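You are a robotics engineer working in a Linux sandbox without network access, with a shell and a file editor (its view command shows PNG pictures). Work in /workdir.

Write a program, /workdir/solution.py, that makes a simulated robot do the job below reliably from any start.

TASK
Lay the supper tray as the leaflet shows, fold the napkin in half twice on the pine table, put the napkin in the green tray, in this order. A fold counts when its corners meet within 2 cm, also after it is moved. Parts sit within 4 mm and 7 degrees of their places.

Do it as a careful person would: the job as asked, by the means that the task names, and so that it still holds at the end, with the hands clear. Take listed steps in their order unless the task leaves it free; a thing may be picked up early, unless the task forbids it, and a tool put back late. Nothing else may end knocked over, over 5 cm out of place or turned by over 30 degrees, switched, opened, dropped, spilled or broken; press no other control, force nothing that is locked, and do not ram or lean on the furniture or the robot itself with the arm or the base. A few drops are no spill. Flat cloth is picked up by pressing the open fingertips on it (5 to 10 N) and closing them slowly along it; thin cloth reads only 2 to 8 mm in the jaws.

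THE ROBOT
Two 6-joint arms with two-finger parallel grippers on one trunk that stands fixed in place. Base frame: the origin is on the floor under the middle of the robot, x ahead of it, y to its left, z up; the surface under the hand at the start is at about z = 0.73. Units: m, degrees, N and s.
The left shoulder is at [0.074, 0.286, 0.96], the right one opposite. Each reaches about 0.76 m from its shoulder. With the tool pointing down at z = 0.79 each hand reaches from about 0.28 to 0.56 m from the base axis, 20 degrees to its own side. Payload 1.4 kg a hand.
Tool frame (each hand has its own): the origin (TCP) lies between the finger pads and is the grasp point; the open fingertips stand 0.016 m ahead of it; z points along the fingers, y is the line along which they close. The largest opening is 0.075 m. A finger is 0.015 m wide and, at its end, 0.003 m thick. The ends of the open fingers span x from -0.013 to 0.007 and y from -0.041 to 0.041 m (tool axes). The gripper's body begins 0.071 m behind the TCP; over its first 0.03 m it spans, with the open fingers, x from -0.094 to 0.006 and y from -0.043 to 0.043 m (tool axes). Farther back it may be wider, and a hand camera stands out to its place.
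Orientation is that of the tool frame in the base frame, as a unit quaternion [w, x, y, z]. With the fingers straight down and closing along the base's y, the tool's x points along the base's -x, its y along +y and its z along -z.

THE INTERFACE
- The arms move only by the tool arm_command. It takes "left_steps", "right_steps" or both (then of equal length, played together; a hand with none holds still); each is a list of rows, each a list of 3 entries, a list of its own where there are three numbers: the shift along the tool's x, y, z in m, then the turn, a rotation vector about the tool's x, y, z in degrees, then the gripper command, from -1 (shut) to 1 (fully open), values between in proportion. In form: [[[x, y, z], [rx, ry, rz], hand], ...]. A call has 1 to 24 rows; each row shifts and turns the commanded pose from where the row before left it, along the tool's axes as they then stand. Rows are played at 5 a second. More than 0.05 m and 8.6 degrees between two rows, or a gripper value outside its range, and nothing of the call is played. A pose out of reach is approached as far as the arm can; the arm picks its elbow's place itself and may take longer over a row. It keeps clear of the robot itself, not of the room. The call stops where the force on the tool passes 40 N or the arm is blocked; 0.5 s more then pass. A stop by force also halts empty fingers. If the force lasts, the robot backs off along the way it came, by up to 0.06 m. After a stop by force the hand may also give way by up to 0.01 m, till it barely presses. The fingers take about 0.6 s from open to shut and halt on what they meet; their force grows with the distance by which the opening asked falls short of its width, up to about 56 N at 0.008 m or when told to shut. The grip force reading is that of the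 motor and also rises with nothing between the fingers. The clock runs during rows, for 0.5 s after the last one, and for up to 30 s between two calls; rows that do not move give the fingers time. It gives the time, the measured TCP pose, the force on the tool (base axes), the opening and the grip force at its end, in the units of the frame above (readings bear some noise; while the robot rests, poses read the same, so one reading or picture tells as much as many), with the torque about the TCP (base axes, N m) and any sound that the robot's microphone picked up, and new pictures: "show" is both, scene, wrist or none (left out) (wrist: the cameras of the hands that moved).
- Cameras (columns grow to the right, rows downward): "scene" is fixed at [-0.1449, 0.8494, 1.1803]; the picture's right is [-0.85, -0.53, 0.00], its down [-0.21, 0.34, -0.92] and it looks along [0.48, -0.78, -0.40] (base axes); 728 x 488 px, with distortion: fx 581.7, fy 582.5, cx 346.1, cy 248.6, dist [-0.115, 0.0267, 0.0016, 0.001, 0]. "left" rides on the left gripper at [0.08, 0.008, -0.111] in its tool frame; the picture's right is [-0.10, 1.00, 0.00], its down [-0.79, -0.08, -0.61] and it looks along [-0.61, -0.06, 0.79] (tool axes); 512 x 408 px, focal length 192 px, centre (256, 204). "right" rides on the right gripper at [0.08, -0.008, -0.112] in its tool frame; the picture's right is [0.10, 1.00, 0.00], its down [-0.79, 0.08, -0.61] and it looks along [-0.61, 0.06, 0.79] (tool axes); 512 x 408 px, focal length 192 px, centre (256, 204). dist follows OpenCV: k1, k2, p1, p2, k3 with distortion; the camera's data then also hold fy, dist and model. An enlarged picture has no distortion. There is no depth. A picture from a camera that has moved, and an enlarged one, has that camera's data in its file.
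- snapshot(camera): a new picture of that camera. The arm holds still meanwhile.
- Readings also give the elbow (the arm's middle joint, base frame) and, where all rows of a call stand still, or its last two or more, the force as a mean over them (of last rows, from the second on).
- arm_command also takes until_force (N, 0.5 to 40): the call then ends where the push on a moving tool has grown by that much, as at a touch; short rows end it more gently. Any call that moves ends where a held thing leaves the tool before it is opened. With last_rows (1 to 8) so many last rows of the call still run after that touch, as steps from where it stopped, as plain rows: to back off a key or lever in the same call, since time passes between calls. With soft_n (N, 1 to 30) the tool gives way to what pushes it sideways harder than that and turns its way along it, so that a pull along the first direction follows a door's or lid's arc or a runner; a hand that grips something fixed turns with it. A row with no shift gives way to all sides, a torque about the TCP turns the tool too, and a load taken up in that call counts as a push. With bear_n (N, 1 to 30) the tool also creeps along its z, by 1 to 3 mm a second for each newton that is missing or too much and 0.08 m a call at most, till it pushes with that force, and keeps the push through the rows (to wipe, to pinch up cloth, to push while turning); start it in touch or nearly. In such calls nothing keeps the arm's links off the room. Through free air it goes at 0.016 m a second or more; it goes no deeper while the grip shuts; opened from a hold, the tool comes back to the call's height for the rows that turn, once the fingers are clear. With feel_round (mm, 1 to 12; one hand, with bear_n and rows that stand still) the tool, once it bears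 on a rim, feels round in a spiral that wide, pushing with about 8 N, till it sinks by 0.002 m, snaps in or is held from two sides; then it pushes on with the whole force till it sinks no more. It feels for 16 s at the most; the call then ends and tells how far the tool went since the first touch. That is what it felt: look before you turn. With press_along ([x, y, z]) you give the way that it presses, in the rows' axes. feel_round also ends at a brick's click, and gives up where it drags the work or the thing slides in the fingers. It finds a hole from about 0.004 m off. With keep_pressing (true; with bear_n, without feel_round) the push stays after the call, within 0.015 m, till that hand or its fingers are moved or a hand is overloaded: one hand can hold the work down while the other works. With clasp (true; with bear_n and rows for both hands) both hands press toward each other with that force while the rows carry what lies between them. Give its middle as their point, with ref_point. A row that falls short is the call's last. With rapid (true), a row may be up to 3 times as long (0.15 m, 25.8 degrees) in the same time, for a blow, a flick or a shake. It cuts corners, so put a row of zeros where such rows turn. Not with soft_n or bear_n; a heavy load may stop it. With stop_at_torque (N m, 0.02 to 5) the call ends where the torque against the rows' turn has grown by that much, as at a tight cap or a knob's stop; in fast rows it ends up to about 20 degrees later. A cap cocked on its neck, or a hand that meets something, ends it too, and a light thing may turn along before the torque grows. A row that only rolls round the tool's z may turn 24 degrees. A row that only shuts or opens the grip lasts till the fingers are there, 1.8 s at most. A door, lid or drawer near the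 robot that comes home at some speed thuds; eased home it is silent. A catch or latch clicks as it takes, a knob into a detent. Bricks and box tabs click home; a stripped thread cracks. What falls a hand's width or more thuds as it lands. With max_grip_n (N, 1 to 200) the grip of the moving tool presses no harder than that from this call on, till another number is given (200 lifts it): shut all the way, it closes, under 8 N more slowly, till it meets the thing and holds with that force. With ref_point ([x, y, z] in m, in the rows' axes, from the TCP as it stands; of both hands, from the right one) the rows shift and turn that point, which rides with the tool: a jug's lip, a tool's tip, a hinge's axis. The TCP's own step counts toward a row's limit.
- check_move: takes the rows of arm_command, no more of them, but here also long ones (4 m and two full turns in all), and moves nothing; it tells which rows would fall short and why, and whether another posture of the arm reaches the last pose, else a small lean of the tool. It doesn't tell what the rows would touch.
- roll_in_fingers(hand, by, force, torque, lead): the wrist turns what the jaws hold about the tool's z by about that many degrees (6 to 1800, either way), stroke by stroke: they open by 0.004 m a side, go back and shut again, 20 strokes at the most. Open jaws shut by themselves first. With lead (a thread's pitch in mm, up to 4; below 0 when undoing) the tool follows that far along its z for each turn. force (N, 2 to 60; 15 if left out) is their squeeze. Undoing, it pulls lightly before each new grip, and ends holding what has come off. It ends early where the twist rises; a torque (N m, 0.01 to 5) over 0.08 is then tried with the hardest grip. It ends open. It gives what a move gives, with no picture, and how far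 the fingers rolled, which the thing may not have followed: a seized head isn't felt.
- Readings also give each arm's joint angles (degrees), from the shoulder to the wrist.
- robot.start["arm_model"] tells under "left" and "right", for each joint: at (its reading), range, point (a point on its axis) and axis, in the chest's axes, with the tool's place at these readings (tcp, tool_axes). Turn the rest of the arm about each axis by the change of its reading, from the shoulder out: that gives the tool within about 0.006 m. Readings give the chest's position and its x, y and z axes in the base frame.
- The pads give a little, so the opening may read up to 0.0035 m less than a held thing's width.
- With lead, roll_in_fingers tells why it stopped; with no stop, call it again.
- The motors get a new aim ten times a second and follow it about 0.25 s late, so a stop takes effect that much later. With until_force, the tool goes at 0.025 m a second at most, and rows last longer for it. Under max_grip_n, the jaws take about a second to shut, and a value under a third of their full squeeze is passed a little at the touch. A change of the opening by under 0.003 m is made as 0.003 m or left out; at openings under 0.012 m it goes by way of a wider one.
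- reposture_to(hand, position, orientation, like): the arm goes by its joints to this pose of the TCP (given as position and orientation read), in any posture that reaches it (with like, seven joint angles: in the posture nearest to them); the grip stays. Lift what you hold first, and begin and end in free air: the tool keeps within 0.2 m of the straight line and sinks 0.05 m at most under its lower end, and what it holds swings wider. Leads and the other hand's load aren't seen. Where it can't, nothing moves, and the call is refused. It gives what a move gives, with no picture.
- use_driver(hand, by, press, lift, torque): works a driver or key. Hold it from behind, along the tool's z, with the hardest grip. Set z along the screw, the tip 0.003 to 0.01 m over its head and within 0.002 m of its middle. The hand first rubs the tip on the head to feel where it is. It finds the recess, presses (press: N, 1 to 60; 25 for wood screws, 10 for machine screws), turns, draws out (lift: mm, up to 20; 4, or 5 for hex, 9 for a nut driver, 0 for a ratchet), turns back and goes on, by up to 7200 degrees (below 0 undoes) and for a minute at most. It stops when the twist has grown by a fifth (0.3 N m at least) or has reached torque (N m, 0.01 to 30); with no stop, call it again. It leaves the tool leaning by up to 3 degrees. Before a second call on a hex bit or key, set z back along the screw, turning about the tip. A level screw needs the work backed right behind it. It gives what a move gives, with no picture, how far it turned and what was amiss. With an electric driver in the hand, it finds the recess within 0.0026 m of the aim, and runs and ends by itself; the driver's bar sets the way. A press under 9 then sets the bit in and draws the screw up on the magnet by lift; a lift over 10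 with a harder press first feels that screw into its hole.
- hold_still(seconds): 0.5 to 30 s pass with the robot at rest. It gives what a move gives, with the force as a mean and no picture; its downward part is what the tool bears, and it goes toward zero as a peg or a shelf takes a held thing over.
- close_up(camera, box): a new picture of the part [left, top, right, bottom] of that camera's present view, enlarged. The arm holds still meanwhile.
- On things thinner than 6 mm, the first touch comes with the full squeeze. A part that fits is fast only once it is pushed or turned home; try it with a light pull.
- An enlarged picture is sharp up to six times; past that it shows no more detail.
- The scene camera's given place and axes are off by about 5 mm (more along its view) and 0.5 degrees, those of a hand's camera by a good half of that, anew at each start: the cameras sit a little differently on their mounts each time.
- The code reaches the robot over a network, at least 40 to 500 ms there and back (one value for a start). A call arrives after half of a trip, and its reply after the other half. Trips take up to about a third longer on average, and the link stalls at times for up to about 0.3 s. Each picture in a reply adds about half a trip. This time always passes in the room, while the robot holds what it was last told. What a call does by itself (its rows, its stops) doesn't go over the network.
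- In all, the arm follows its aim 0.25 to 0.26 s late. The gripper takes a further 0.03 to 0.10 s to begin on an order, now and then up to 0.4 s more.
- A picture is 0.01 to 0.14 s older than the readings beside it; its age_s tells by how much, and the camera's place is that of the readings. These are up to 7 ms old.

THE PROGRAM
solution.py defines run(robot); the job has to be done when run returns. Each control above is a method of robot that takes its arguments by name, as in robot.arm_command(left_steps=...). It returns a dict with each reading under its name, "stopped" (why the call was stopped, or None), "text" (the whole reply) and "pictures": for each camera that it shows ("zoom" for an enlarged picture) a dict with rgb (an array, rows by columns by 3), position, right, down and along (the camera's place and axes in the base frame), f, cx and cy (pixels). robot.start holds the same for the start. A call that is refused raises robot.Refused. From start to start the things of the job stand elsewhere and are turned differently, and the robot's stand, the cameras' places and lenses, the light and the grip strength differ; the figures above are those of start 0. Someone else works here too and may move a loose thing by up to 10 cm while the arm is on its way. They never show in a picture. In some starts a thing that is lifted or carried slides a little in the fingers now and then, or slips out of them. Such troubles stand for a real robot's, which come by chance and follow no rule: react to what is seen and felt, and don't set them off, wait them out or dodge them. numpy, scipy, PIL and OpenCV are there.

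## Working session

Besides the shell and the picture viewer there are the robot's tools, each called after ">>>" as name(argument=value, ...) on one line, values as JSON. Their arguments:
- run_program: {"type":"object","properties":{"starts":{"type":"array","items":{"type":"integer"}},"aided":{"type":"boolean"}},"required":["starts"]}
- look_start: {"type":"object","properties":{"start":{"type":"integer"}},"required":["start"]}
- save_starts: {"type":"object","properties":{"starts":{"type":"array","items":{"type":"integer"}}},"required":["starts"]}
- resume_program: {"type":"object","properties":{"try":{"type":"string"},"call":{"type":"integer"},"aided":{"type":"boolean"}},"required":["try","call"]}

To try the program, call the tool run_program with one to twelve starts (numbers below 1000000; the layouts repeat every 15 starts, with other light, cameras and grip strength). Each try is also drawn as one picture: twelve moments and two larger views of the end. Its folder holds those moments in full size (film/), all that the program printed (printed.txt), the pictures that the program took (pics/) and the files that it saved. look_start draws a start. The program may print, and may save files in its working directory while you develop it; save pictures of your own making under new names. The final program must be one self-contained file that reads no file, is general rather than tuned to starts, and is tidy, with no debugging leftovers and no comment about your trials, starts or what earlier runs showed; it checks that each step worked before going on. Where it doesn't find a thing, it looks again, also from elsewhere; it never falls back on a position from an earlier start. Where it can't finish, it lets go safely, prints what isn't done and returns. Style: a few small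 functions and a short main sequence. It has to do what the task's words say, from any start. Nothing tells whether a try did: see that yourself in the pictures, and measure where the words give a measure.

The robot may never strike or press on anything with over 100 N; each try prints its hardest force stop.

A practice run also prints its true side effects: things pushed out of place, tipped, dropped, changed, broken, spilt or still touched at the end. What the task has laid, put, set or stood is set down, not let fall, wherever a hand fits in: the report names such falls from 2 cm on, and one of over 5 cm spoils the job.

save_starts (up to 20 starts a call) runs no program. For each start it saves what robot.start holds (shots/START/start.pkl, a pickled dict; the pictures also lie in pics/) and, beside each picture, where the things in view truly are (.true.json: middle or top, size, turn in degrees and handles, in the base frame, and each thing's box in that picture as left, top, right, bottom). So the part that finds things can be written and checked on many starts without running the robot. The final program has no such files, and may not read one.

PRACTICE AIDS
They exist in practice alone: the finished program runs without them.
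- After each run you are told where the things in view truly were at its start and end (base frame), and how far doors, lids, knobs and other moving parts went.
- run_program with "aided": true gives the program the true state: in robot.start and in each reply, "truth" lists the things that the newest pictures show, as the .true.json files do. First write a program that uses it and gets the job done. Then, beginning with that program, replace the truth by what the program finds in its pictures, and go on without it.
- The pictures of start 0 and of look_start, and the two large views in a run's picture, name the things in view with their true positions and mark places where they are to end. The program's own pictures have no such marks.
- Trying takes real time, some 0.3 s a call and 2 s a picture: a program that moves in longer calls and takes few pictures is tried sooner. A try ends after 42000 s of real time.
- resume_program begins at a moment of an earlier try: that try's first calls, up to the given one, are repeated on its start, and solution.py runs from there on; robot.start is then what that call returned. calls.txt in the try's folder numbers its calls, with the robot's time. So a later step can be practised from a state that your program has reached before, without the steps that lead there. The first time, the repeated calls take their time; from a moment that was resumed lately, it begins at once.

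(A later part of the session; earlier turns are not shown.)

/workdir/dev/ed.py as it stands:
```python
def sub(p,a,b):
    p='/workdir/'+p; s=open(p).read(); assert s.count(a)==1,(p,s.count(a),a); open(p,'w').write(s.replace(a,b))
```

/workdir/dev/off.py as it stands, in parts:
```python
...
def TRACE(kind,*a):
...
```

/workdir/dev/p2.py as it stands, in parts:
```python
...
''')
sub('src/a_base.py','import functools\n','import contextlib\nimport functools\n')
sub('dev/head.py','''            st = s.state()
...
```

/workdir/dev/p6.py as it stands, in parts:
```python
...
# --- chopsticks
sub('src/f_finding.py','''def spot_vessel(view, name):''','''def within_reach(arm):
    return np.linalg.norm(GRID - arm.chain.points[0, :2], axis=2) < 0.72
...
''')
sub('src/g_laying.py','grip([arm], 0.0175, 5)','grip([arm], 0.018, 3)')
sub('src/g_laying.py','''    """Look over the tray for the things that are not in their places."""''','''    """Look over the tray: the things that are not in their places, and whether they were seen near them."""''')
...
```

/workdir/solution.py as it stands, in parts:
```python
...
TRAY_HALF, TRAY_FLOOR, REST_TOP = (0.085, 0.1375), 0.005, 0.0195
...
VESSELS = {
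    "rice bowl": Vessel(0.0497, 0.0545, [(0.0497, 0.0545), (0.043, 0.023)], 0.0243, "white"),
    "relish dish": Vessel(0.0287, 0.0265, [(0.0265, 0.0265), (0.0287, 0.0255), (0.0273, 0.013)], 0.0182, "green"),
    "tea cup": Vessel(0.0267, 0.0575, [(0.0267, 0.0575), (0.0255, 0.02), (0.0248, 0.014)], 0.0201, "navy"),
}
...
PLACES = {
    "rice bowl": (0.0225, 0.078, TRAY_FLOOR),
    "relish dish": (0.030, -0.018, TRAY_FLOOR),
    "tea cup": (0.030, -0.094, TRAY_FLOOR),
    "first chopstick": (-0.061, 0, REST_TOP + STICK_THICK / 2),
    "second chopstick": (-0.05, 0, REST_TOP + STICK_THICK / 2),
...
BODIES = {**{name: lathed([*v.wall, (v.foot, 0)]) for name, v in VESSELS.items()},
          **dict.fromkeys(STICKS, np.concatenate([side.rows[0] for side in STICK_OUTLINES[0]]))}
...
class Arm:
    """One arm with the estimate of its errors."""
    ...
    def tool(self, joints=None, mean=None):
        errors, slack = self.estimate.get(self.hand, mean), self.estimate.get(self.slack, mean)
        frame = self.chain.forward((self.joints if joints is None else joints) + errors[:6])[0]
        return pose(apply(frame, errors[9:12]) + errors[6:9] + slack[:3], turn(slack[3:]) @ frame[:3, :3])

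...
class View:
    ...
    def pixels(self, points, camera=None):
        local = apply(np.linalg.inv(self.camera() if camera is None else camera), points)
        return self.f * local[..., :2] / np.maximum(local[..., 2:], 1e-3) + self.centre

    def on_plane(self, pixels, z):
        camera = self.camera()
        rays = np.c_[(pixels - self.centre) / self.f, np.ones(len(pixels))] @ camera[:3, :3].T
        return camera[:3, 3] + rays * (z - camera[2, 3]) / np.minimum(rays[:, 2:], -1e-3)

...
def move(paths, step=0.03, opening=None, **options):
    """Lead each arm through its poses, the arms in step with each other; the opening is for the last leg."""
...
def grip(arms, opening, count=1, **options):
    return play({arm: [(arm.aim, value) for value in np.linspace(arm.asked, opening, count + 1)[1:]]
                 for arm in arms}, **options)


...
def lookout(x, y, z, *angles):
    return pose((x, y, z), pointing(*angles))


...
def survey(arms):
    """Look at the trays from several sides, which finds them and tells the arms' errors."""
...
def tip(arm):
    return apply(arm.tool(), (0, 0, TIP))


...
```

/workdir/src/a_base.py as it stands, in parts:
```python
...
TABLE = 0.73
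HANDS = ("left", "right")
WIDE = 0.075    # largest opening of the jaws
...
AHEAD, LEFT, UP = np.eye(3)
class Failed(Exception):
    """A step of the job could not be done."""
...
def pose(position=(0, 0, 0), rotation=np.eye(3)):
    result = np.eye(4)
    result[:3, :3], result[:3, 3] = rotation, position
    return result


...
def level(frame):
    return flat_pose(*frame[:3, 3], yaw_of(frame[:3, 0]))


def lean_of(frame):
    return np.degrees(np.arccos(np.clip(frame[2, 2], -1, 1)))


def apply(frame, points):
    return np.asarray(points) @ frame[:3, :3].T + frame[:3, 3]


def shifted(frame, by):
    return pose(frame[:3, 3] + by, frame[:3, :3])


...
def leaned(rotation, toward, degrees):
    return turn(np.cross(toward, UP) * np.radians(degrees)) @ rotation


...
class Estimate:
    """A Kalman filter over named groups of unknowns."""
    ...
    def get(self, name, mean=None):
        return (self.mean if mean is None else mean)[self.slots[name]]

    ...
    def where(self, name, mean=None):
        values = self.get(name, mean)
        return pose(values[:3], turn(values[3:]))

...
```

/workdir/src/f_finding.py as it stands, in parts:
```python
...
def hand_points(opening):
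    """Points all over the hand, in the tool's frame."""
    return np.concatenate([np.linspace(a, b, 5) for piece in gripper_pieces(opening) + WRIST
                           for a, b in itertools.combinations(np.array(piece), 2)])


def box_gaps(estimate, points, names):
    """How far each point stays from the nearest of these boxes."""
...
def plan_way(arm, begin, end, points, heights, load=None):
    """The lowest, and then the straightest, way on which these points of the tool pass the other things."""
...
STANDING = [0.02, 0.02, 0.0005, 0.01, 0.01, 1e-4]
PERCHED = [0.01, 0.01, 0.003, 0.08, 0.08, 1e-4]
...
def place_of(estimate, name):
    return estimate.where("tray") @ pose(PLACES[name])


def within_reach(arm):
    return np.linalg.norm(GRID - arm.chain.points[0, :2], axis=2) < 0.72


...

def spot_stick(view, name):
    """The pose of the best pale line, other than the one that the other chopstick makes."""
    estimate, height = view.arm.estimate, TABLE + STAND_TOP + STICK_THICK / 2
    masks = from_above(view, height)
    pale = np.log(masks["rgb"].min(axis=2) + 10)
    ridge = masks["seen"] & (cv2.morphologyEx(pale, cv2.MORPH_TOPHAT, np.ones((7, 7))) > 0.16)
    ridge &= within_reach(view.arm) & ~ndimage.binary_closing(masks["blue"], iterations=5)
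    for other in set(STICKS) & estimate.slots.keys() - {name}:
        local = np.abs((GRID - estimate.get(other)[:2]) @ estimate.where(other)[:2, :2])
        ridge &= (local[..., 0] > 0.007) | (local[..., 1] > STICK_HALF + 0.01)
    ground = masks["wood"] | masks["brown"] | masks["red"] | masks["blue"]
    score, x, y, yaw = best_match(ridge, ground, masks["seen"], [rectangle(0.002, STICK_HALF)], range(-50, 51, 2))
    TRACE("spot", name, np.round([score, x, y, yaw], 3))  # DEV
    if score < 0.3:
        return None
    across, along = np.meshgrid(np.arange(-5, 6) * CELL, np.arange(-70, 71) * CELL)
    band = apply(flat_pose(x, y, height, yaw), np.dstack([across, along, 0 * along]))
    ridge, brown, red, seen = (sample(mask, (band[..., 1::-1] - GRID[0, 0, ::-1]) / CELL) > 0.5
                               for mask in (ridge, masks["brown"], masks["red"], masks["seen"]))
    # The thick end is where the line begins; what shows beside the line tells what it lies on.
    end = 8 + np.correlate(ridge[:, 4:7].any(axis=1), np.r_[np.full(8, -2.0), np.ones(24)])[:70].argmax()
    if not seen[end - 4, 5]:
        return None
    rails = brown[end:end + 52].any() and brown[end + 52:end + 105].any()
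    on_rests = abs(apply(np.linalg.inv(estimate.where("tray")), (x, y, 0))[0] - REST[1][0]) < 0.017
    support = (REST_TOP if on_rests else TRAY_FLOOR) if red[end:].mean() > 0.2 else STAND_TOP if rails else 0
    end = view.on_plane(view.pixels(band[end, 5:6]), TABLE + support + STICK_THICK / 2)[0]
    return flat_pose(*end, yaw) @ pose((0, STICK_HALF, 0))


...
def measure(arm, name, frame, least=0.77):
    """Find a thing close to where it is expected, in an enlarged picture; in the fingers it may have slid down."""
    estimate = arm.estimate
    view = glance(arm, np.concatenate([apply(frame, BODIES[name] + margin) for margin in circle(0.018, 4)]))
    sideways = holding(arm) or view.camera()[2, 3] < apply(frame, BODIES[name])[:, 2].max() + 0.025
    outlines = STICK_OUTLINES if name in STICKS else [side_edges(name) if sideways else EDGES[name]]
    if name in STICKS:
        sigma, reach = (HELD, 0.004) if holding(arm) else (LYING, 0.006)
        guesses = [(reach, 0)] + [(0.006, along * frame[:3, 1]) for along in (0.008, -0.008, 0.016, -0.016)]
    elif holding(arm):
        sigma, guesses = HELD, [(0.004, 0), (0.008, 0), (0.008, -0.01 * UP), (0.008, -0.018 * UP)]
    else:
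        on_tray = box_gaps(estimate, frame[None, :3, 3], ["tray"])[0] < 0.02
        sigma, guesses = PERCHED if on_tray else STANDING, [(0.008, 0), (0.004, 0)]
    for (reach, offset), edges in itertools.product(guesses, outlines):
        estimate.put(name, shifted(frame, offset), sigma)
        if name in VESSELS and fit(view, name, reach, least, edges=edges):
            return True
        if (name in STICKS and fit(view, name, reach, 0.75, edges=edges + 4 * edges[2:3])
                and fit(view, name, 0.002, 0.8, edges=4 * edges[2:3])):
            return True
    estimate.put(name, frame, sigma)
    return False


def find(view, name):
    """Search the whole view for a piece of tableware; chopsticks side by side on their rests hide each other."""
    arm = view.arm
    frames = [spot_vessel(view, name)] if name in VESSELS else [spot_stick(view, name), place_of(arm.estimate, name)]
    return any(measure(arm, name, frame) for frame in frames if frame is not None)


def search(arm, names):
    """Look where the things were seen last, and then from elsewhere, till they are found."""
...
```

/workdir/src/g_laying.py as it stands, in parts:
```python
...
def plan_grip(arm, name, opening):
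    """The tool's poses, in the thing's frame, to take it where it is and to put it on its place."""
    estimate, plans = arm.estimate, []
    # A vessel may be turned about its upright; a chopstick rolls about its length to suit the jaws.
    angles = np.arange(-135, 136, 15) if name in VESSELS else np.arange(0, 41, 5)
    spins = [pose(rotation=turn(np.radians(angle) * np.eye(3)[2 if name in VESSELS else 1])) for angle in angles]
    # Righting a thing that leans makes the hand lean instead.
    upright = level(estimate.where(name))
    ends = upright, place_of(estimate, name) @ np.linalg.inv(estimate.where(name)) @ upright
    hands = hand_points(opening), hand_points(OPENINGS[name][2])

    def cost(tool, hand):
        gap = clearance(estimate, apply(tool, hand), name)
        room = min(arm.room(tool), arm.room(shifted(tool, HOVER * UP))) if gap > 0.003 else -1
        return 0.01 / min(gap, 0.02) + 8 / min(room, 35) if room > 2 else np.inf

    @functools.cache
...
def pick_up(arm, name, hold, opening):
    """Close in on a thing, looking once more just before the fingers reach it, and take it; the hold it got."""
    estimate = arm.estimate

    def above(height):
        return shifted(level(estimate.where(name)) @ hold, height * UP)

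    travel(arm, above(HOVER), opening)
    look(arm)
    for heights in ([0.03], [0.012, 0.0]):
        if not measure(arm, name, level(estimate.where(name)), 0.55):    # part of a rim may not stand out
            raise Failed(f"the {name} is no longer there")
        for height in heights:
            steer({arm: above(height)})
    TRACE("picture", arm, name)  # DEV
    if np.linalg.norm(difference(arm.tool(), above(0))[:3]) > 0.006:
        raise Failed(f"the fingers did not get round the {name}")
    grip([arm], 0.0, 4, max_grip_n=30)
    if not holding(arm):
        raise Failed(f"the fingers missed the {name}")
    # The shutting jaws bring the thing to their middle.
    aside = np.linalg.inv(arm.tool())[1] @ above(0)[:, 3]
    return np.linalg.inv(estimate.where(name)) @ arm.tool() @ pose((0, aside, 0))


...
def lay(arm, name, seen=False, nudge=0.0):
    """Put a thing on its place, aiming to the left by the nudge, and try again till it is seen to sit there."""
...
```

```bash
cd /workdir/dev && cp -r ../src src_143 && cat ed.py && cat > p41.py <<'E'
from ed import sub
sub('src/a_base.py','''def apply(frame, points):''','''def stance(frame):
    """The pose by which a thing is gripped; a slight lean is not seen well enough to go by."""
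    return frame if lean_of(frame) > 12 else level(frame)


def apply(frame, points):''')
sub('src/f_finding.py','''def spot_stick(view, name):''','''def on_rim(view, name, frame):
    """The pose of a vessel that shows where this upright one would, but leans with its foot on the tray's rim."""
    tray, top = view.arm.estimate.where("tray"), VESSELS[name].height * UP
    mouth = view.on_plane(view.pixels([apply(frame, top)]), TABLE + top[2] + 0.007)[0]
    local = apply(np.linalg.inv(tray), mouth)[:2]
    beyond = np.abs(local) - TRAY_HALF
    axes = leaned(np.eye(3), (tray[:3, :2] * np.sign(local * beyond))[:, beyond.argmax()], -20)
    return pose(mouth - axes @ top, axes)


def spot_stick(view, name):''')
sub('src/f_finding.py','''    return any(measure(arm, name, frame) for frame in frames if frame is not None)''','''    if name in VESSELS and frames[0] is not None and near_tray(arm.estimate, frames[0]):
        frames.append(on_rim(view, name, frames[0]))
    return any(measure(arm, name, frame) for frame in frames if frame is not None)''')
sub('src/f_finding.py','''        on_tray = box_gaps(estimate, frame[None, :3, 3], ["tray"])[0] < 0.02
        sigma, guesses = PERCHED if on_tray else STANDING, [(0.008, 0), (0.004, 0)]''','''        sigma, guesses = PERCHED if near_tray(estimate, frame, 0.025) else STANDING, [(0.008, 0), (0.004, 0)]''')
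sub('src/f_finding.py','near_tray(arm.estimate, frames[0])','near_tray(arm.estimate, frames[0], 0.05)')
sub('src/f_finding.py','''def within_reach(arm):''','''def near_tray(estimate, frame, within):
    return box_gaps(estimate, frame[None, :3, 3], ["tray"])[0] < within


def within_reach(arm):''')
sub('src/g_laying.py','''    # Righting a thing that leans makes the hand lean instead.
    upright = level(estimate.where(name))
    ends = upright, place_of(estimate, name) @ np.linalg.inv(estimate.where(name)) @ upright''','''    # Righting a thing that leans slightly makes the hand lean instead.
    taken = stance(estimate.where(name))
    ends = taken, place_of(estimate, name) @ np.linalg.inv(estimate.where(name)) @ taken''')
sub('src/g_laying.py','shifted(level(estimate.where(name)) @ hold, height * UP)','stance(estimate.where(name)) @ shifted(hold, height * UP)')
sub('src/g_laying.py','measure(arm, name, level(estimate.where(name)), 0.55)','measure(arm, name, stance(estimate.where(name)), 0.55)')
E
python3 p41.py
cat > e53.py <<'E'
def main(r):
    rng = np.random.default_rng(int(abs(r.start['pictures']['scene']['position'][0]) * 1e4) + V)
    est = Estimate(); arms = r.arms = [Arm(r, h, est) for h in HANDS]; left, right = arms
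    survey(arms)
    move({left: [lookout(0.33, 0.4, 0.93, 0)]})
    search(right, list(VESSELS))
    G = globals(); old = G['set_down']; todo = set(VESSELS)
    def drop(arm, name, hold, nudge):
        if name not in todo: return old(arm, name, hold, nudge)
        todo.remove(name)
        x = rng.uniform(0.06, 0.11)
        end = est.where('tray') @ pose((x, PLACES[name][1] + rng.uniform(-0.005, 0.005), 0.012)) @ hold
        points = np.r_[hand_points(arm.opening), apply(np.linalg.inv(hold), BODIES[name])]
        path = plan_way(arm, arm.tool(), end, points, (0.026, 0.045, 0.08), name)
        move({arm: path[:1]}, step=0.008); move({arm: path[1:] + [shifted(end, 0.018 * UP)]}, step=0.02)
        grip([arm], min(WIDE, arm.opening + 0.012), 2); arm.robot.hold_still(seconds=1)
        TRACE('scene', tip(arm), 0.12); print('DROP', name, round(x, 3), r.T[name]['centre'], r.T[name].get('tilt'))
        raise Failed('test drop')
    G['set_down'] = drop
    for name in VESSELS:
        try: lay(right, name, seen=True); print('RESULT', name, 'ok', end=''); TRACE('error', right, name)
        except Failed as e: print('RESULT', name, 'FAILED', e, r.T[name]['centre'], r.T[name].get('tilt'))
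E
./x.sh e53.py 0
```

```text
def sub(p,a,b):
    p='/workdir/'+p; s=open(p).read(); assert s.count(a)==1,(p,s.count(a),a); open(p,'w').write(s.replace(a,b))
2154 lines
```

>>> run_program(starts=[600,601,602,603,604,605,606,607,608,609,610,611], aided=true)

```text
start 600: the program ran to its end; ended at 255 s after 207 calls; force stops 0; side effects: none; picture: runs/147_start600/film.png
truly, at the start (base frame, m): rice bowl middle [0.555, -0.229, 0.757], turned 175.0 degrees; relish dish middle [0.62, -0.396, 0.743], turned 120.0 degrees; tea cup middle [0.498, -0.352, 0.759], turned 41.0 degrees; long chopstick middle [0.271, 0.068, 0.747], turned 75.0 degrees; long chopstick middle [0.308, 0.058, 0.747], turned 75.0 degrees; napkin middle [0.53, 0.02, 0.73], its own corners [[0.693, -0.151, 0.731], [0.698, 0.172, 0.731], [0.376, 0.184, 0.731], [0.37, -0.138, 0.731]], 100% lying open; pine table top [0.598, -0.01, 0.73], turned 90.0 degrees; basket top [0.486, 0.309, 0.735], turned -77.0 degrees; chopstick stand middle [0.29, 0.063, 0.736], turned -105.0 degrees; supper tray middle [0.333, -0.285, 0.742], turned -90.0 degrees; green tray middle [0.486, 0.309, 0.745], turned -77.0 degrees
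truly, at the end (base frame, m): rice bowl middle [0.355, -0.207, 0.762], turned 176.0 degrees; relish dish middle [0.363, -0.303, 0.748], turned -166.0 degrees; tea cup middle [0.363, -0.378, 0.764], turned 55.0 degrees; long chopstick middle [0.271, 0.068, 0.747], turned 75.0 degrees; long chopstick middle [0.308, 0.058, 0.747], turned 75.0 degrees; napkin middle [0.53, 0.02, 0.73], its own corners [[0.693, -0.151, 0.731], [0.698, 0.172, 0.731], [0.376, 0.184, 0.731], [0.37, -0.138, 0.731]], 100% lying open; pine table top [0.598, -0.01, 0.73], turned 90.0 degrees; basket top [0.486, 0.309, 0.735], turned -77.0 degrees; supper tray middle [0.333, -0.285, 0.742], turned -90.0 degrees; green tray middle [0.486, 0.309, 0.745], turned -77.0 degrees; chopstick stand middle [0.29, 0.063, 0.736], turned -105.0 degrees

start 601: the program ran to its end; ended at 215 s after 207 calls; force stops 0; side effects: none; picture: runs/147_start601/film.png
truly, at the start (base frame, m): rice bowl middle [0.477, -0.196, 0.757], turned 130.0 degrees; relish dish middle [0.606, -0.365, 0.743], turned -120.0 degrees; tea cup middle [0.466, -0.363, 0.759], turned 29.0 degrees; long chopstick middle [0.221, 0.05, 0.747], turned 74.0 degrees; long chopstick middle [0.257, 0.04, 0.747], turned 74.0 degrees; napkin middle [0.42, 0.042, 0.734], its own corners [[0.575, -0.134, 0.731], [0.593, 0.187, 0.731], [0.283, 0.211, 0.759], [0.253, -0.107, 0.731]], 100% lying open; pine table top [0.548, -0.01, 0.73], turned 90.0 degrees; basket top [0.294, 0.297, 0.735], turned -102.0 degrees; chopstick stand middle [0.239, 0.045, 0.736], turned -106.0 degrees; supper tray middle [0.283, -0.285, 0.742], turned -90.0 degrees; green tray middle [0.294, 0.297, 0.745], turned -102.0 degrees
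truly, at the end (base frame, m): rice bowl middle [0.306, -0.208, 0.762], turned 114.0 degrees; relish dish middle [0.313, -0.302, 0.748], turned 166.0 degrees; tea cup middle [0.313, -0.38, 0.764], turned 25.0 degrees; long chopstick middle [0.221, 0.05, 0.747], turned 74.0 degrees; long chopstick middle [0.257, 0.04, 0.747], turned 74.0 degrees; napkin middle [0.42, 0.042, 0.734], its own corners [[0.575, -0.134, 0.731], [0.593, 0.187, 0.731], [0.283, 0.211, 0.759], [0.253, -0.107, 0.731]], 100% lying open; pine table top [0.548, -0.01, 0.73], turned 90.0 degrees; basket top [0.294, 0.297, 0.735], turned -102.0 degrees; supper tray middle [0.283, -0.285, 0.742], turned -90.0 degrees; green tray middle [0.294, 0.297, 0.745], turned -102.0 degrees; chopstick stand middle [0.239, 0.045, 0.736], turned -106.0 degrees

start 602: the program ran to its end; ended at 224 s after 175 calls; force stops 0; side effects: none; picture: runs/147_start602/film.png
truly, at the start (base frame, m): rice bowl middle [0.527, -0.211, 0.757], turned 98.0 degrees; relish dish middle [0.48, -0.416, 0.743], turned 88.0 degrees; tea cup middle [0.563, -0.382, 0.759], turned 96.0 degrees; long chopstick middle [0.27, -0.046, 0.747], turned 100.0 degrees; long chopstick middle [0.308, -0.04, 0.747], turned 100.0 degrees; napkin middle [0.457, 0.002, 0.736], its own corners [[0.628, -0.159, 0.731], [0.611, 0.164, 0.732], [0.297, 0.149, 0.75], [0.314, -0.163, 0.755]], 98% lying open; pine table top [0.598, -0.06, 0.73], turned 90.0 degrees; basket top [0.368, 0.228, 0.735], turned -87.0 degrees; chopstick stand middle [0.289, -0.043, 0.736], turned -80.0 degrees; supper tray middle [0.333, -0.335, 0.742], turned -90.0 degrees; green tray middle [0.368, 0.228, 0.745], turned -87.0 degrees
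truly, at the end (base frame, m): rice bowl middle [0.355, -0.257, 0.762], turned 90.0 degrees; relish dish middle [0.363, -0.352, 0.748], turned 89.0 degrees; tea cup middle [0.398, -0.43, 0.773], turned 100.0 degrees; long chopstick middle [0.27, -0.046, 0.747], turned 100.0 degrees; long chopstick middle [0.308, -0.04, 0.747], turned 100.0 degrees; napkin middle [0.457, 0.002, 0.736], its own corners [[0.628, -0.159, 0.731], [0.611, 0.164, 0.732], [0.297, 0.149, 0.75], [0.314, -0.163, 0.755]], 98% lying open; pine table top [0.598, -0.06, 0.73], turned 90.0 degrees; basket top [0.368, 0.228, 0.735], turned -87.0 degrees; supper tray middle [0.333, -0.335, 0.742], turned -90.0 degrees; green tray middle [0.368, 0.228, 0.745], turned -87.0 degrees; chopstick stand middle [0.289, -0.043, 0.736], turned -80.0 degrees

start 603: the program ran to its end; ended at 233 s after 201 calls; force stops 0; side effects: none; picture: runs/147_start603/film.png
truly, at the start (base frame, m): rice bowl middle [0.502, -0.192, 0.757], turned 67.0 degrees; relish dish middle [0.44, -0.312, 0.743], turned 60.0 degrees; tea cup middle [0.56, -0.415, 0.759], turned -74.0 degrees; long chopstick middle [0.233, 0.084, 0.747], turned 101.0 degrees; long chopstick middle [0.271, 0.092, 0.747], turned 101.0 degrees; napkin middle [0.417, 0.042, 0.732], its own corners [[0.544, -0.157, 0.731], [0.61, 0.159, 0.731], [0.3, 0.223, 0.751], [0.233, -0.076, 0.731]], 100% lying open; pine table top [0.548, -0.01, 0.73], turned 90.0 degrees; basket top [0.363, 0.327, 0.735], turned -92.0 degrees; supper tray middle [0.283, -0.285, 0.742], turned -90.0 degrees; chopstick stand middle [0.252, 0.088, 0.736], turned -79.0 degrees; green tray middle [0.363, 0.327, 0.745], turned -92.0 degrees
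truly, at the end (base frame, m): rice bowl middle [0.305, -0.205, 0.762], turned 69.0 degrees; relish dish middle [0.313, -0.303, 0.748], turned 64.0 degrees; tea cup middle [0.426, -0.387, 0.756], turned -90.0 degrees; long chopstick middle [0.233, 0.084, 0.747], turned 101.0 degrees; long chopstick middle [0.271, 0.092, 0.747], turned 101.0 degrees; napkin middle [0.417, 0.042, 0.732], its own corners [[0.544, -0.157, 0.731], [0.61, 0.159, 0.731], [0.3, 0.223, 0.751], [0.233, -0.076, 0.731]], 100% lying open; pine table top [0.548, -0.01, 0.73], turned 90.0 degrees; basket top [0.363, 0.327, 0.735], turned -92.0 degrees; supper tray middle [0.283, -0.285, 0.742], turned -90.0 degrees; green tray middle [0.363, 0.327, 0.745], turned -92.0 degrees; chopstick stand middle [0.252, 0.088, 0.736], turned -79.0 degrees

start 604: the program ran to its end; ended at 242 s after 195 calls; force stops 0; side effects: none; picture: runs/147_start604/film.png
truly, at the start (base frame, m): rice bowl middle [0.593, -0.245, 0.757], turned -170.0 degrees; relish dish middle [0.555, -0.375, 0.743], turned 107.0 degrees; tea cup middle [0.656, -0.368, 0.759], turned 129.0 degrees; long chopstick middle [0.318, -0.061, 0.747], turned 112.0 degrees; long chopstick middle [0.354, -0.047, 0.747], turned 112.0 degrees; napkin middle [0.572, -0.002, 0.731], its own corners [[0.726, -0.18, 0.731], [0.748, 0.142, 0.731], [0.426, 0.169, 0.735], [0.405, -0.153, 0.731]], 100% lying open; pine table top [0.648, -0.06, 0.73], turned 90.0 degrees; basket top [0.424, 0.273, 0.735], turned -80.0 degrees; chopstick stand middle [0.336, -0.054, 0.736], turned -68.0 degrees; supper tray middle [0.383, -0.335, 0.742], turned -90.0 degrees; green tray middle [0.424, 0.273, 0.745], turned -80.0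 degrees
truly, at the end (base frame, m): rice bowl middle [0.405, -0.257, 0.762], turned -169.0 degrees; relish dish middle [0.413, -0.355, 0.748], turned 114.0 degrees; tea cup middle [0.41, -0.428, 0.764], turned 132.0 degrees; long chopstick middle [0.318, -0.061, 0.747], turned 112.0 degrees; long chopstick middle [0.354, -0.047, 0.747], turned 112.0 degrees; napkin middle [0.572, -0.002, 0.731], its own corners [[0.726, -0.18, 0.731], [0.748, 0.142, 0.731], [0.426, 0.169, 0.735], [0.405, -0.153, 0.731]], 100% lying open; pine table top [0.648, -0.06, 0.73], turned 90.0 degrees; basket top [0.424, 0.273, 0.735], turned -80.0 degrees; supper tray middle [0.382, -0.335, 0.742], turned -90.0 degrees; green tray middle [0.424, 0.273, 0.745], turned -80.0 degrees; chopstick stand middle [0.336, -0.054, 0.736], turned -68.0 degrees

start 605: the program ran to its end; ended at 217 s after 225 calls; force stops 0; side effects: none; picture: runs/147_start605/film.png
truly, at the start (base frame, m): rice bowl middle [0.551, -0.182, 0.757], turned -3.0 degrees; relish dish middle [0.693, -0.255, 0.743], turned -23.0 degrees; tea cup middle [0.689, -0.398, 0.759], turned 164.0 degrees; long chopstick middle [0.317, 0.026, 0.747], turned 75.0 degrees; long chopstick middle [0.354, 0.016, 0.747], turned 75.0 degrees; napkin middle [0.565, 0.021, 0.73], its own corners [[0.734, -0.143, 0.731], [0.727, 0.179, 0.731], [0.404, 0.177, 0.731], [0.412, -0.144, 0.731]], 100% lying open; pine table top [0.648, -0.01, 0.73], turned 90.0 degrees; basket top [0.406, 0.296, 0.735], turned -75.0 degrees; chopstick stand middle [0.335, 0.021, 0.736], turned -105.0 degrees; supper tray middle [0.383, -0.285, 0.742], turned -90.0 degrees; green tray middle [0.406, 0.296, 0.745], turned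 -75.0 degrees
truly, at the end (base frame, m): rice bowl middle [0.499, -0.195, 0.766], turned 17.0 degrees; relish dish middle [0.411, -0.302, 0.748], turned -24.0 degrees; tea cup middle [0.558, -0.41, 0.756], turned 70.0 degrees; long chopstick middle [0.317, 0.026, 0.747], turned 75.0 degrees; long chopstick middle [0.354, 0.016, 0.747], turned 75.0 degrees; napkin middle [0.565, 0.021, 0.73], its own corners [[0.734, -0.143, 0.731], [0.727, 0.179, 0.731], [0.404, 0.177, 0.731], [0.412, -0.144, 0.731]], 100% lying open; pine table top [0.648, -0.01, 0.73], turned 90.0 degrees; basket top [0.406, 0.296, 0.735], turned -75.0 degrees; supper tray middle [0.383, -0.285, 0.742], turned -90.0 degrees; green tray middle [0.406, 0.296, 0.745], turned -75.0 degrees; chopstick stand middle [0.335, 0.021, 0.736], turned -105.0 degrees

start 606: the program ran to its end; ended at 216 s after 180 calls; force stops 0; side effects: none; picture: runs/147_start606/film.png
truly, at the start (base frame, m): rice bowl middle [0.517, -0.218, 0.757], turned -164.0 degrees; relish dish middle [0.717, -0.376, 0.743], turned 162.0 degrees; tea cup middle [0.495, -0.363, 0.759], turned 15.0 degrees; long chopstick middle [0.286, -0.032, 0.747], turned 96.0 degrees; long chopstick middle [0.324, -0.028, 0.747], turned 96.0 degrees; napkin middle [0.481, -0.026, 0.74], its own corners [[0.608, -0.142, 0.731], [0.602, 0.091, 0.731], [0.378, 0.108, 0.731], [0.386, -0.133, 0.731]], 55% lying open; pine table top [0.598, -0.06, 0.73], turned 90.0 degrees; basket top [0.439, 0.25, 0.735], turned -102.0 degrees; chopstick stand middle [0.305, -0.03, 0.736], turned -84.0 degrees; supper tray middle [0.333, -0.335, 0.742], turned -90.0 degrees; green tray middle [0.439, 0.25, 0.745], turned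 -102.0 degrees
truly, at the end (base frame, m): rice bowl middle [0.356, -0.258, 0.762], turned -154.0 degrees; relish dish middle [0.364, -0.352, 0.748], turned 161.0 degrees; tea cup middle [0.479, -0.421, 0.756], turned -72.0 degrees; long chopstick middle [0.286, -0.032, 0.747], turned 96.0 degrees; long chopstick middle [0.324, -0.028, 0.747], turned 96.0 degrees; napkin middle [0.481, -0.026, 0.74], its own corners [[0.608, -0.142, 0.731], [0.602, 0.091, 0.731], [0.378, 0.108, 0.731], [0.386, -0.133, 0.731]], 55% lying open; pine table top [0.598, -0.06, 0.73], turned 90.0 degrees; basket top [0.439, 0.25, 0.735], turned -102.0 degrees; supper tray middle [0.333, -0.335, 0.742], turned -90.0 degrees; green tray middle [0.439, 0.25, 0.745], turned -102.0 degrees; chopstick stand middle [0.305, -0.03, 0.736], turned -84.0 degrees

start 607: the program ran to its end; ended at 552 s after 634 calls; force stops 1, the hardest at 56 N; side effects: none; picture: runs/147_start607/film.png
truly, at the start (base frame, m): rice bowl middle [0.62, -0.2, 0.757], turned -170.0 degrees; relish dish middle [0.544, -0.357, 0.743], turned 109.0 degrees; tea cup middle [0.695, -0.385, 0.759], turned 22.0 degrees; long chopstick middle [0.29, 0.008, 0.747], turned 87.0 degrees; long chopstick middle [0.328, 0.005, 0.747], turned 87.0 degrees; napkin middle [0.507, 0.036, 0.731], its own corners [[0.673, -0.132, 0.731], [0.672, 0.191, 0.731], [0.351, 0.195, 0.735], [0.35, -0.124, 0.731]], 100% lying open; pine table top [0.648, -0.01, 0.73], turned 90.0 degrees; basket top [0.482, 0.301, 0.735], turned -89.0 degrees; chopstick stand middle [0.309, 0.006, 0.736], turned -93.0 degrees; supper tray middle [0.383, -0.285, 0.742], turned -90.0 degrees; green tray middle [0.482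, 0.301, 0.745], turned -89.0 degrees
truly, at the end (base frame, m): rice bowl middle [0.382, -0.207, 0.762], turned -170.0 degrees; relish dish middle [0.417, -0.302, 0.754], turned 115.0 degrees; tea cup middle [0.411, -0.379, 0.77], turned -18.0 degrees; long chopstick middle [0.29, 0.008, 0.747], turned 87.0 degrees; long chopstick middle [0.328, 0.005, 0.747], turned 87.0 degrees; napkin middle [0.507, 0.036, 0.731], its own corners [[0.673, -0.132, 0.731], [0.672, 0.191, 0.731], [0.351, 0.195, 0.735], [0.35, -0.124, 0.731]], 100% lying open; pine table top [0.648, -0.01, 0.73], turned 90.0 degrees; basket top [0.482, 0.301, 0.735], turned -89.0 degrees; supper tray middle [0.359, -0.285, 0.742], turned -91.0 degrees; green tray middle [0.482, 0.301, 0.745], turned -89.0 degrees; chopstick stand middle [0.309, 0.006, 0.736], turned -93.0 degrees

start 608: the program ran to its end; ended at 376 s after 246 calls; force stops 1, the hardest at 47 N; side effects: none; picture: runs/147_start608/film.png
truly, at the start (base frame, m): rice bowl middle [0.533, -0.195, 0.757], turned -135.0 degrees; relish dish middle [0.445, -0.322, 0.743], turned 145.0 degrees; tea cup middle [0.55, -0.338, 0.759], turned -26.0 degrees; long chopstick middle [0.235, 0.055, 0.747], turned 88.0 degrees; long chopstick middle [0.273, 0.053, 0.747], turned 88.0 degrees; napkin middle [0.487, 0.024, 0.731], its own corners [[0.653, -0.145, 0.731], [0.654, 0.178, 0.731], [0.331, 0.186, 0.731], [0.33, -0.137, 0.731]], 100% lying open; pine table top [0.548, -0.01, 0.73], turned 90.0 degrees; basket top [0.354, 0.319, 0.735], turned -100.0 degrees; chopstick stand middle [0.254, 0.054, 0.736], turned -92.0 degrees; supper tray middle [0.283, -0.285, 0.742], turned -90.0 degrees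; green tray middle [0.354, 0.319, 0.745], turned -100.0 degrees; supper tray leaflet middle [0.761, -0.09, 0.863], turned -81.0 degrees
truly, at the end (base frame, m): rice bowl middle [0.299, -0.207, 0.762], turned -131.0 degrees; relish dish middle [0.309, -0.303, 0.748], turned 152.0 degrees; tea cup middle [0.424, -0.394, 0.756], turned 69.0 degrees; long chopstick middle [0.235, 0.055, 0.747], turned 88.0 degrees; long chopstick middle [0.273, 0.053, 0.747], turned 88.0 degrees; napkin middle [0.487, 0.024, 0.731], its own corners [[0.653, -0.145, 0.731], [0.654, 0.178, 0.731], [0.331, 0.186, 0.731], [0.33, -0.137, 0.731]], 100% lying open; pine table top [0.548, -0.01, 0.73], turned 90.0 degrees; basket top [0.354, 0.319, 0.735], turned -100.0 degrees; supper tray middle [0.278, -0.285, 0.742], turned -90.0 degrees; green tray middle [0.354, 0.319, 0.745], turned -100.0 degrees; chopstick stand middle [0.254, 0.054, 0.736], turned -92.0 degrees

start 609: the program ran to its end; ended at 194 s after 173 calls; force stops 0; side effects: none; picture: runs/147_start609/film.png
truly, at the start (base frame, m): rice bowl middle [0.616, -0.17, 0.757], turned 131.0 degrees; relish dish middle [0.693, -0.307, 0.743], turned 80.0 degrees; tea cup middle [0.561, -0.358, 0.759], turned -165.0 degrees; long chopstick middle [0.319, 0.01, 0.747], turned 93.0 degrees; long chopstick middle [0.357, 0.012, 0.747], turned 93.0 degrees; napkin middle [0.54, 0.046, 0.732], its own corners [[0.688, -0.137, 0.731], [0.719, 0.184, 0.731], [0.404, 0.191, 0.768], [0.368, -0.093, 0.734]], 100% lying open; pine table top [0.648, -0.01, 0.73], turned 90.0 degrees; basket top [0.452, 0.296, 0.735], turned -90.0 degrees; supper tray middle [0.383, -0.285, 0.742], turned -90.0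 degrees; chopstick stand middle [0.338, 0.011, 0.736], turned -87.0 degrees; green tray middle [0.452, 0.296, 0.745], turned -90.0 degrees
truly, at the end (base frame, m): rice bowl middle [0.492, -0.194, 0.766], turned 112.0 degrees; relish dish middle [0.414, -0.303, 0.748], turned 79.0 degrees; tea cup middle [0.529, -0.376, 0.756], turned -93.0 degrees; long chopstick middle [0.319, 0.01, 0.747], turned 93.0 degrees; long chopstick middle [0.357, 0.012, 0.747], turned 93.0 degrees; napkin middle [0.54, 0.046, 0.732], its own corners [[0.688, -0.137, 0.731], [0.719, 0.184, 0.731], [0.404, 0.191, 0.768], [0.368, -0.093, 0.734]], 100% lying open; pine table top [0.648, -0.01, 0.73], turned 90.0 degrees; basket top [0.452, 0.296, 0.735], turned -90.0 degrees; supper tray middle [0.383, -0.285, 0.742], turned -90.0 degrees; green tray middle [0.452, 0.296, 0.745], turned -90.0 degrees; chopstick stand middle [0.338, 0.011, 0.736], turned -87.0 degrees

start 610: the program ran to its end; ended at 181 s after 177 calls; force stops 0; side effects: none; picture: runs/147_start610/film.png
truly, at the start (base frame, m): rice bowl middle [0.601, -0.277, 0.757], turned 127.0 degrees; relish dish middle [0.547, -0.458, 0.743], turned 118.0 degrees; tea cup middle [0.65, -0.457, 0.759], turned 7.0 degrees; long chopstick middle [0.338, -0.084, 0.747], turned 94.0 degrees; long chopstick middle [0.376, -0.081, 0.747], turned 94.0 degrees; napkin middle [0.521, -0.045, 0.735], its own corners [[0.669, -0.227, 0.731], [0.698, 0.095, 0.731], [0.385, 0.123, 0.751], [0.356, -0.188, 0.741]], 100% lying open; pine table top [0.648, -0.11, 0.73], turned 90.0 degrees; basket top [0.413, 0.197, 0.735], turned -92.0 degrees; chopstick stand middle [0.357, -0.082, 0.736], turned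 -86.0 degrees; supper tray middle [0.383, -0.385, 0.742], turned -90.0 degrees; green tray middle [0.413, 0.197, 0.745], turned -92.0 degrees
truly, at the end (base frame, m): rice bowl middle [0.405, -0.306, 0.762], turned 132.0 degrees; relish dish middle [0.412, -0.403, 0.748], turned 133.0 degrees; tea cup middle [0.418, -0.482, 0.764], turned -73.0 degrees; long chopstick middle [0.338, -0.084, 0.747], turned 94.0 degrees; long chopstick middle [0.376, -0.081, 0.747], turned 94.0 degrees; napkin middle [0.521, -0.045, 0.735], its own corners [[0.669, -0.227, 0.731], [0.698, 0.095, 0.731], [0.385, 0.123, 0.751], [0.356, -0.188, 0.741]], 100% lying open; pine table top [0.648, -0.11, 0.73], turned 90.0 degrees; basket top [0.413, 0.197, 0.735], turned -92.0 degrees; supper tray middle [0.383, -0.385, 0.742], turned -90.0 degrees; green tray middle [0.413, 0.197, 0.745], turned -92.0 degrees; chopstick stand middle [0.357, -0.082, 0.736], turned -86.0 degrees

start 611: the program ran to its end; ended at 273 s after 220 calls; force stops 1, the hardest at 58 N; side effects: none; picture: runs/147_start611/film.png
truly, at the start (base frame, m): rice bowl middle [0.57, -0.18, 0.757], turned -69.0 degrees; relish dish middle [0.514, -0.416, 0.743], turned 4.0 degrees; tea cup middle [0.516, -0.33, 0.759], turned -162.0 degrees; long chopstick middle [0.223, 0.01, 0.747], turned 101.0 degrees; long chopstick middle [0.26, 0.017, 0.747], turned 101.0 degrees; napkin middle [0.452, 0.048, 0.73], its own corners [[0.608, -0.129, 0.731], [0.627, 0.193, 0.731], [0.305, 0.218, 0.731], [0.286, -0.104, 0.731]], 100% lying open; pine table top [0.548, -0.01, 0.73], turned 90.0 degrees; basket top [0.296, 0.334, 0.735], turned -92.0 degrees; supper tray middle [0.283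, -0.285, 0.742], turned -90.0 degrees; chopstick stand middle [0.242, 0.013, 0.736], turned -79.0 degrees; green tray middle [0.296, 0.334, 0.745], turned -92.0 degrees
truly, at the end (base frame, m): rice bowl middle [0.3, -0.208, 0.762], turned -63.0 degrees; relish dish middle [0.308, -0.303, 0.748], turned -50.0 degrees; tea cup middle [0.312, -0.382, 0.764], turned -118.0 degrees; long chopstick middle [0.223, 0.01, 0.747], turned 101.0 degrees; long chopstick middle [0.26, 0.017, 0.747], turned 101.0 degrees; napkin middle [0.452, 0.048, 0.73], its own corners [[0.608, -0.129, 0.731], [0.627, 0.193, 0.731], [0.305, 0.218, 0.731], [0.286, -0.104, 0.731]], 100% lying open; pine table top [0.548, -0.01, 0.73], turned 90.0 degrees; basket top [0.296, 0.334, 0.735], turned -92.0 degrees; supper tray middle [0.278, -0.286, 0.742], turned -90.0 degrees; green tray middle [0.296, 0.334, 0.745], turned -92.0 degrees; chopstick stand middle [0.242, 0.013, 0.736], turned -79.0 degrees
```

```bash
cd /workdir && cp dev/final_143.py solution.py; for d in runs/147_*; do echo "== $d"; grep -E "DROP|RESULT|Trying|Error" $d/out.txt | grep -v "test drop" | sed -E 's/; the commanded.*//; s/a move was stopped: stopped in//; s/est-true.*true-place//; s/ yaw.*//' | cut -c1-150; done
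```

```text
== runs/147_start600
DROP rice bowl 0.097 [0.432, -0.203, 0.771] 11
RESULT rice bowl ok   ERR rice bowl  [-0.5 -0.  -0.2] tilt 0.3 0
DROP relish dish 0.067 [0.399, -0.299, 0.757] 9
RESULT relish dish ok   ERR relish dish  [-0.  -0.  -0.2] tilt 0.3 0
Trying the tea cup again: the tea cup is no longer there
DROP tea cup 0.065 [0.394, -0.377, 0.772] 9
RESULT tea cup ok   ERR tea cup  [-0.   1.   0.3] tilt 0.7 0
== runs/147_start601
DROP rice bowl 0.094 [0.381, -0.206, 0.771] 10
RESULT rice bowl ok   ERR rice bowl  [ 0.5 -1.  -0.2] tilt 0.6 0
DROP relish dish 0.08 [0.382, -0.302, 0.751] 38
RESULT relish dish ok   ERR relish dish  [ 0.   1.  -0.2] tilt 0.5 0
DROP tea cup 0.07 [0.348, -0.373, 0.773] 9
RESULT tea cup ok   ERR tea cup  [ 0.  -1.   0.3] tilt 1.3 0
== runs/147_start602
DROP rice bowl 0.084 [0.415, -0.261, 0.773] 0
RESULT rice bowl ok   ERR rice bowl  [-0.5  0.  -0.2] tilt 0.4 0
DROP relish dish 0.083 [0.416, -0.352, 0.759] 0
RESULT relish dish ok   ERR relish dish  [-0.   1.  -0.2] tilt 0.4 0
DROP tea cup 0.067 [0.398, -0.43, 0.773] 10
RESULT tea cup FAILED the tea cup was not found [0.398, -0.43, 0.773] 10
== runs/147_start603
DROP rice bowl 0.105 [0.391, -0.204, 0.769] 12
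RESULT rice bowl ok   ERR rice bowl  [-0.5  1.  -0.2] tilt 0.8 0
DROP relish dish 0.072 [0.351, -0.309, 0.755] 25
Trying the relish dish again: the fingers did not get round the relish dish
RESULT relish dish ok   ERR relish dish  [ 0.  -0.  -0.2] tilt 0.7 0
DROP tea cup 0.087 [0.372, -0.387, 0.775] 5
RESULT tea cup FAILED the tea cup was not found [0.426, -0.387, 0.756] 89
== runs/147_start604
DROP rice bowl 0.063 [0.44, -0.258, 0.77] 8
RESULT rice bowl ok   ERR rice bowl  [ 0.5  0.  -0.2] tilt 0.6 0
DROP relish dish 0.105 [0.49, -0.355, 0.746] 11
RESULT relish dish ok   ERR relish dish  [ 1.  -2.  -0.2] tilt 0.3 0
DROP tea cup 0.106 [0.501, -0.43, 0.759] 0
RESULT tea cup ok   ERR tea cup  [-2.   1.   0.3] tilt 0.7 0
== runs/147_start605
DROP rice bowl 0.101 [0.485, -0.207, 0.77] 15
RESULT rice bowl FAILED the rice bowl was not found [0.504, -0.21, 0.766] 51
DROP relish dish 0.094 [0.486, -0.303, 0.751] 31
RESULT relish dish ok   ERR relish dish  [-2.   1.  -0.2] tilt 0.4 0
Trying the tea cup again: the tea cup is no longer there
DROP tea cup 0.102 [0.558, -0.41, 0.756] 89
RESULT tea cup FAILED the tea cup was not found [0.558, -0.41, 0.756] 89
== runs/147_start606
DROP rice bowl 0.064 [0.394, -0.26, 0.771] 8
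RESULT rice bowl ok   ERR rice bowl  [ 0.5 -1.  -0.2] tilt 0.5 0
DROP relish dish 0.09 [0.444, -0.342, 0.745] 6
RESULT relish dish ok   ERR relish dish  [ 1.   1.  -0.2] tilt 0.7 0
DROP tea cup 0.091 [0.479, -0.421, 0.756] 89
RESULT tea cup FAILED the tea cup was not found [0.479, -0.421, 0.756] 89
== runs/147_start607
DROP rice bowl 0.102 [0.487, -0.212, 0.769] 15
RESULT rice bowl ok   ERR rice bowl  [ 0.5 -0.  -0.2] tilt 2.0 0
Trying the relish dish again: the relish dish is no longer there
DROP relish dish 0.107 [0.497, -0.305, 0.743] 0
RESULT relish dish FAILED the relish dish is not in its place [0.416, -0.302, 0.754] 14
DROP tea cup 0.076 [0.47, -0.381, 0.759] 0
RESULT tea cup FAILED the tea cup is not in its place [0.411, -0.379, 0.77] 0
== runs/147_start608
DROP rice bowl 0.109 [0.394, -0.209, 0.768] 13
RESULT rice bowl ok   ERR rice bowl  [ 0.5 -1.  -0.2] tilt 0.3 0
DROP relish dish 0.11 [0.395, -0.305, 0.743] 0
Trying the relish dish again:  row 2 (right hand): the force on the tool passed its limit at 47 N (the readings are from after the stop)
RESULT relish dish ok   ERR relish dish  [ 1.  -0.  -0.2] tilt 0.5 0
DROP tea cup 0.093 [0.424, -0.394, 0.756] 89
RESULT tea cup FAILED the tea cup was not found [0.424, -0.394, 0.756] 89
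== runs/147_start609
DROP rice bowl 0.087 [0.473, -0.206, 0.773] 11
RESULT rice bowl FAILED the rice bowl was not found [0.494, -0.206, 0.766] 51
DROP relish dish 0.079 [0.452, -0.297, 0.755] 27
RESULT relish dish ok   ERR relish dish  [ 1.  -0.  -0.2] tilt 0.6 0
DROP tea cup 0.091 [0.48, -0.376, 0.773] 17
RESULT tea cup FAILED the tea cup was not found [0.529, -0.376, 0.756] 89
== runs/147_start610
DROP rice bowl 0.069 [0.445, -0.3, 0.773] 2
RESULT rice bowl ok   ERR rice bowl  [-0.5  1.  -0.2] tilt 0.6 0
DROP relish dish 0.083 [0.465, -0.406, 0.759] 0
RESULT relish dish ok   ERR relish dish  [-1.  -0.  -0.2] tilt 0.4 0
DROP tea cup 0.078 [0.455, -0.47, 0.774] 11
RESULT tea cup FAILED the tea cup was not found [0.418, -0.482, 0.764] 83
== runs/147_start611
DROP rice bowl 0.084 [0.351, -0.206, 0.77] 26
RESULT rice bowl ok   ERR rice bowl  [ 0.5 -1.  -0.2] tilt 0.8 0
DROP relish dish 0.101 [0.396, -0.306, 0.743] 0
RESULT relish dish ok   ERR relish dish  [-0.   1.  -0.2] tilt 0.4 0
DROP tea cup 0.074 [0.351, -0.378, 0.774] 13
RESULT tea cup FAILED the tea cup was not found [0.312, -0.382, 0.764] 83
```

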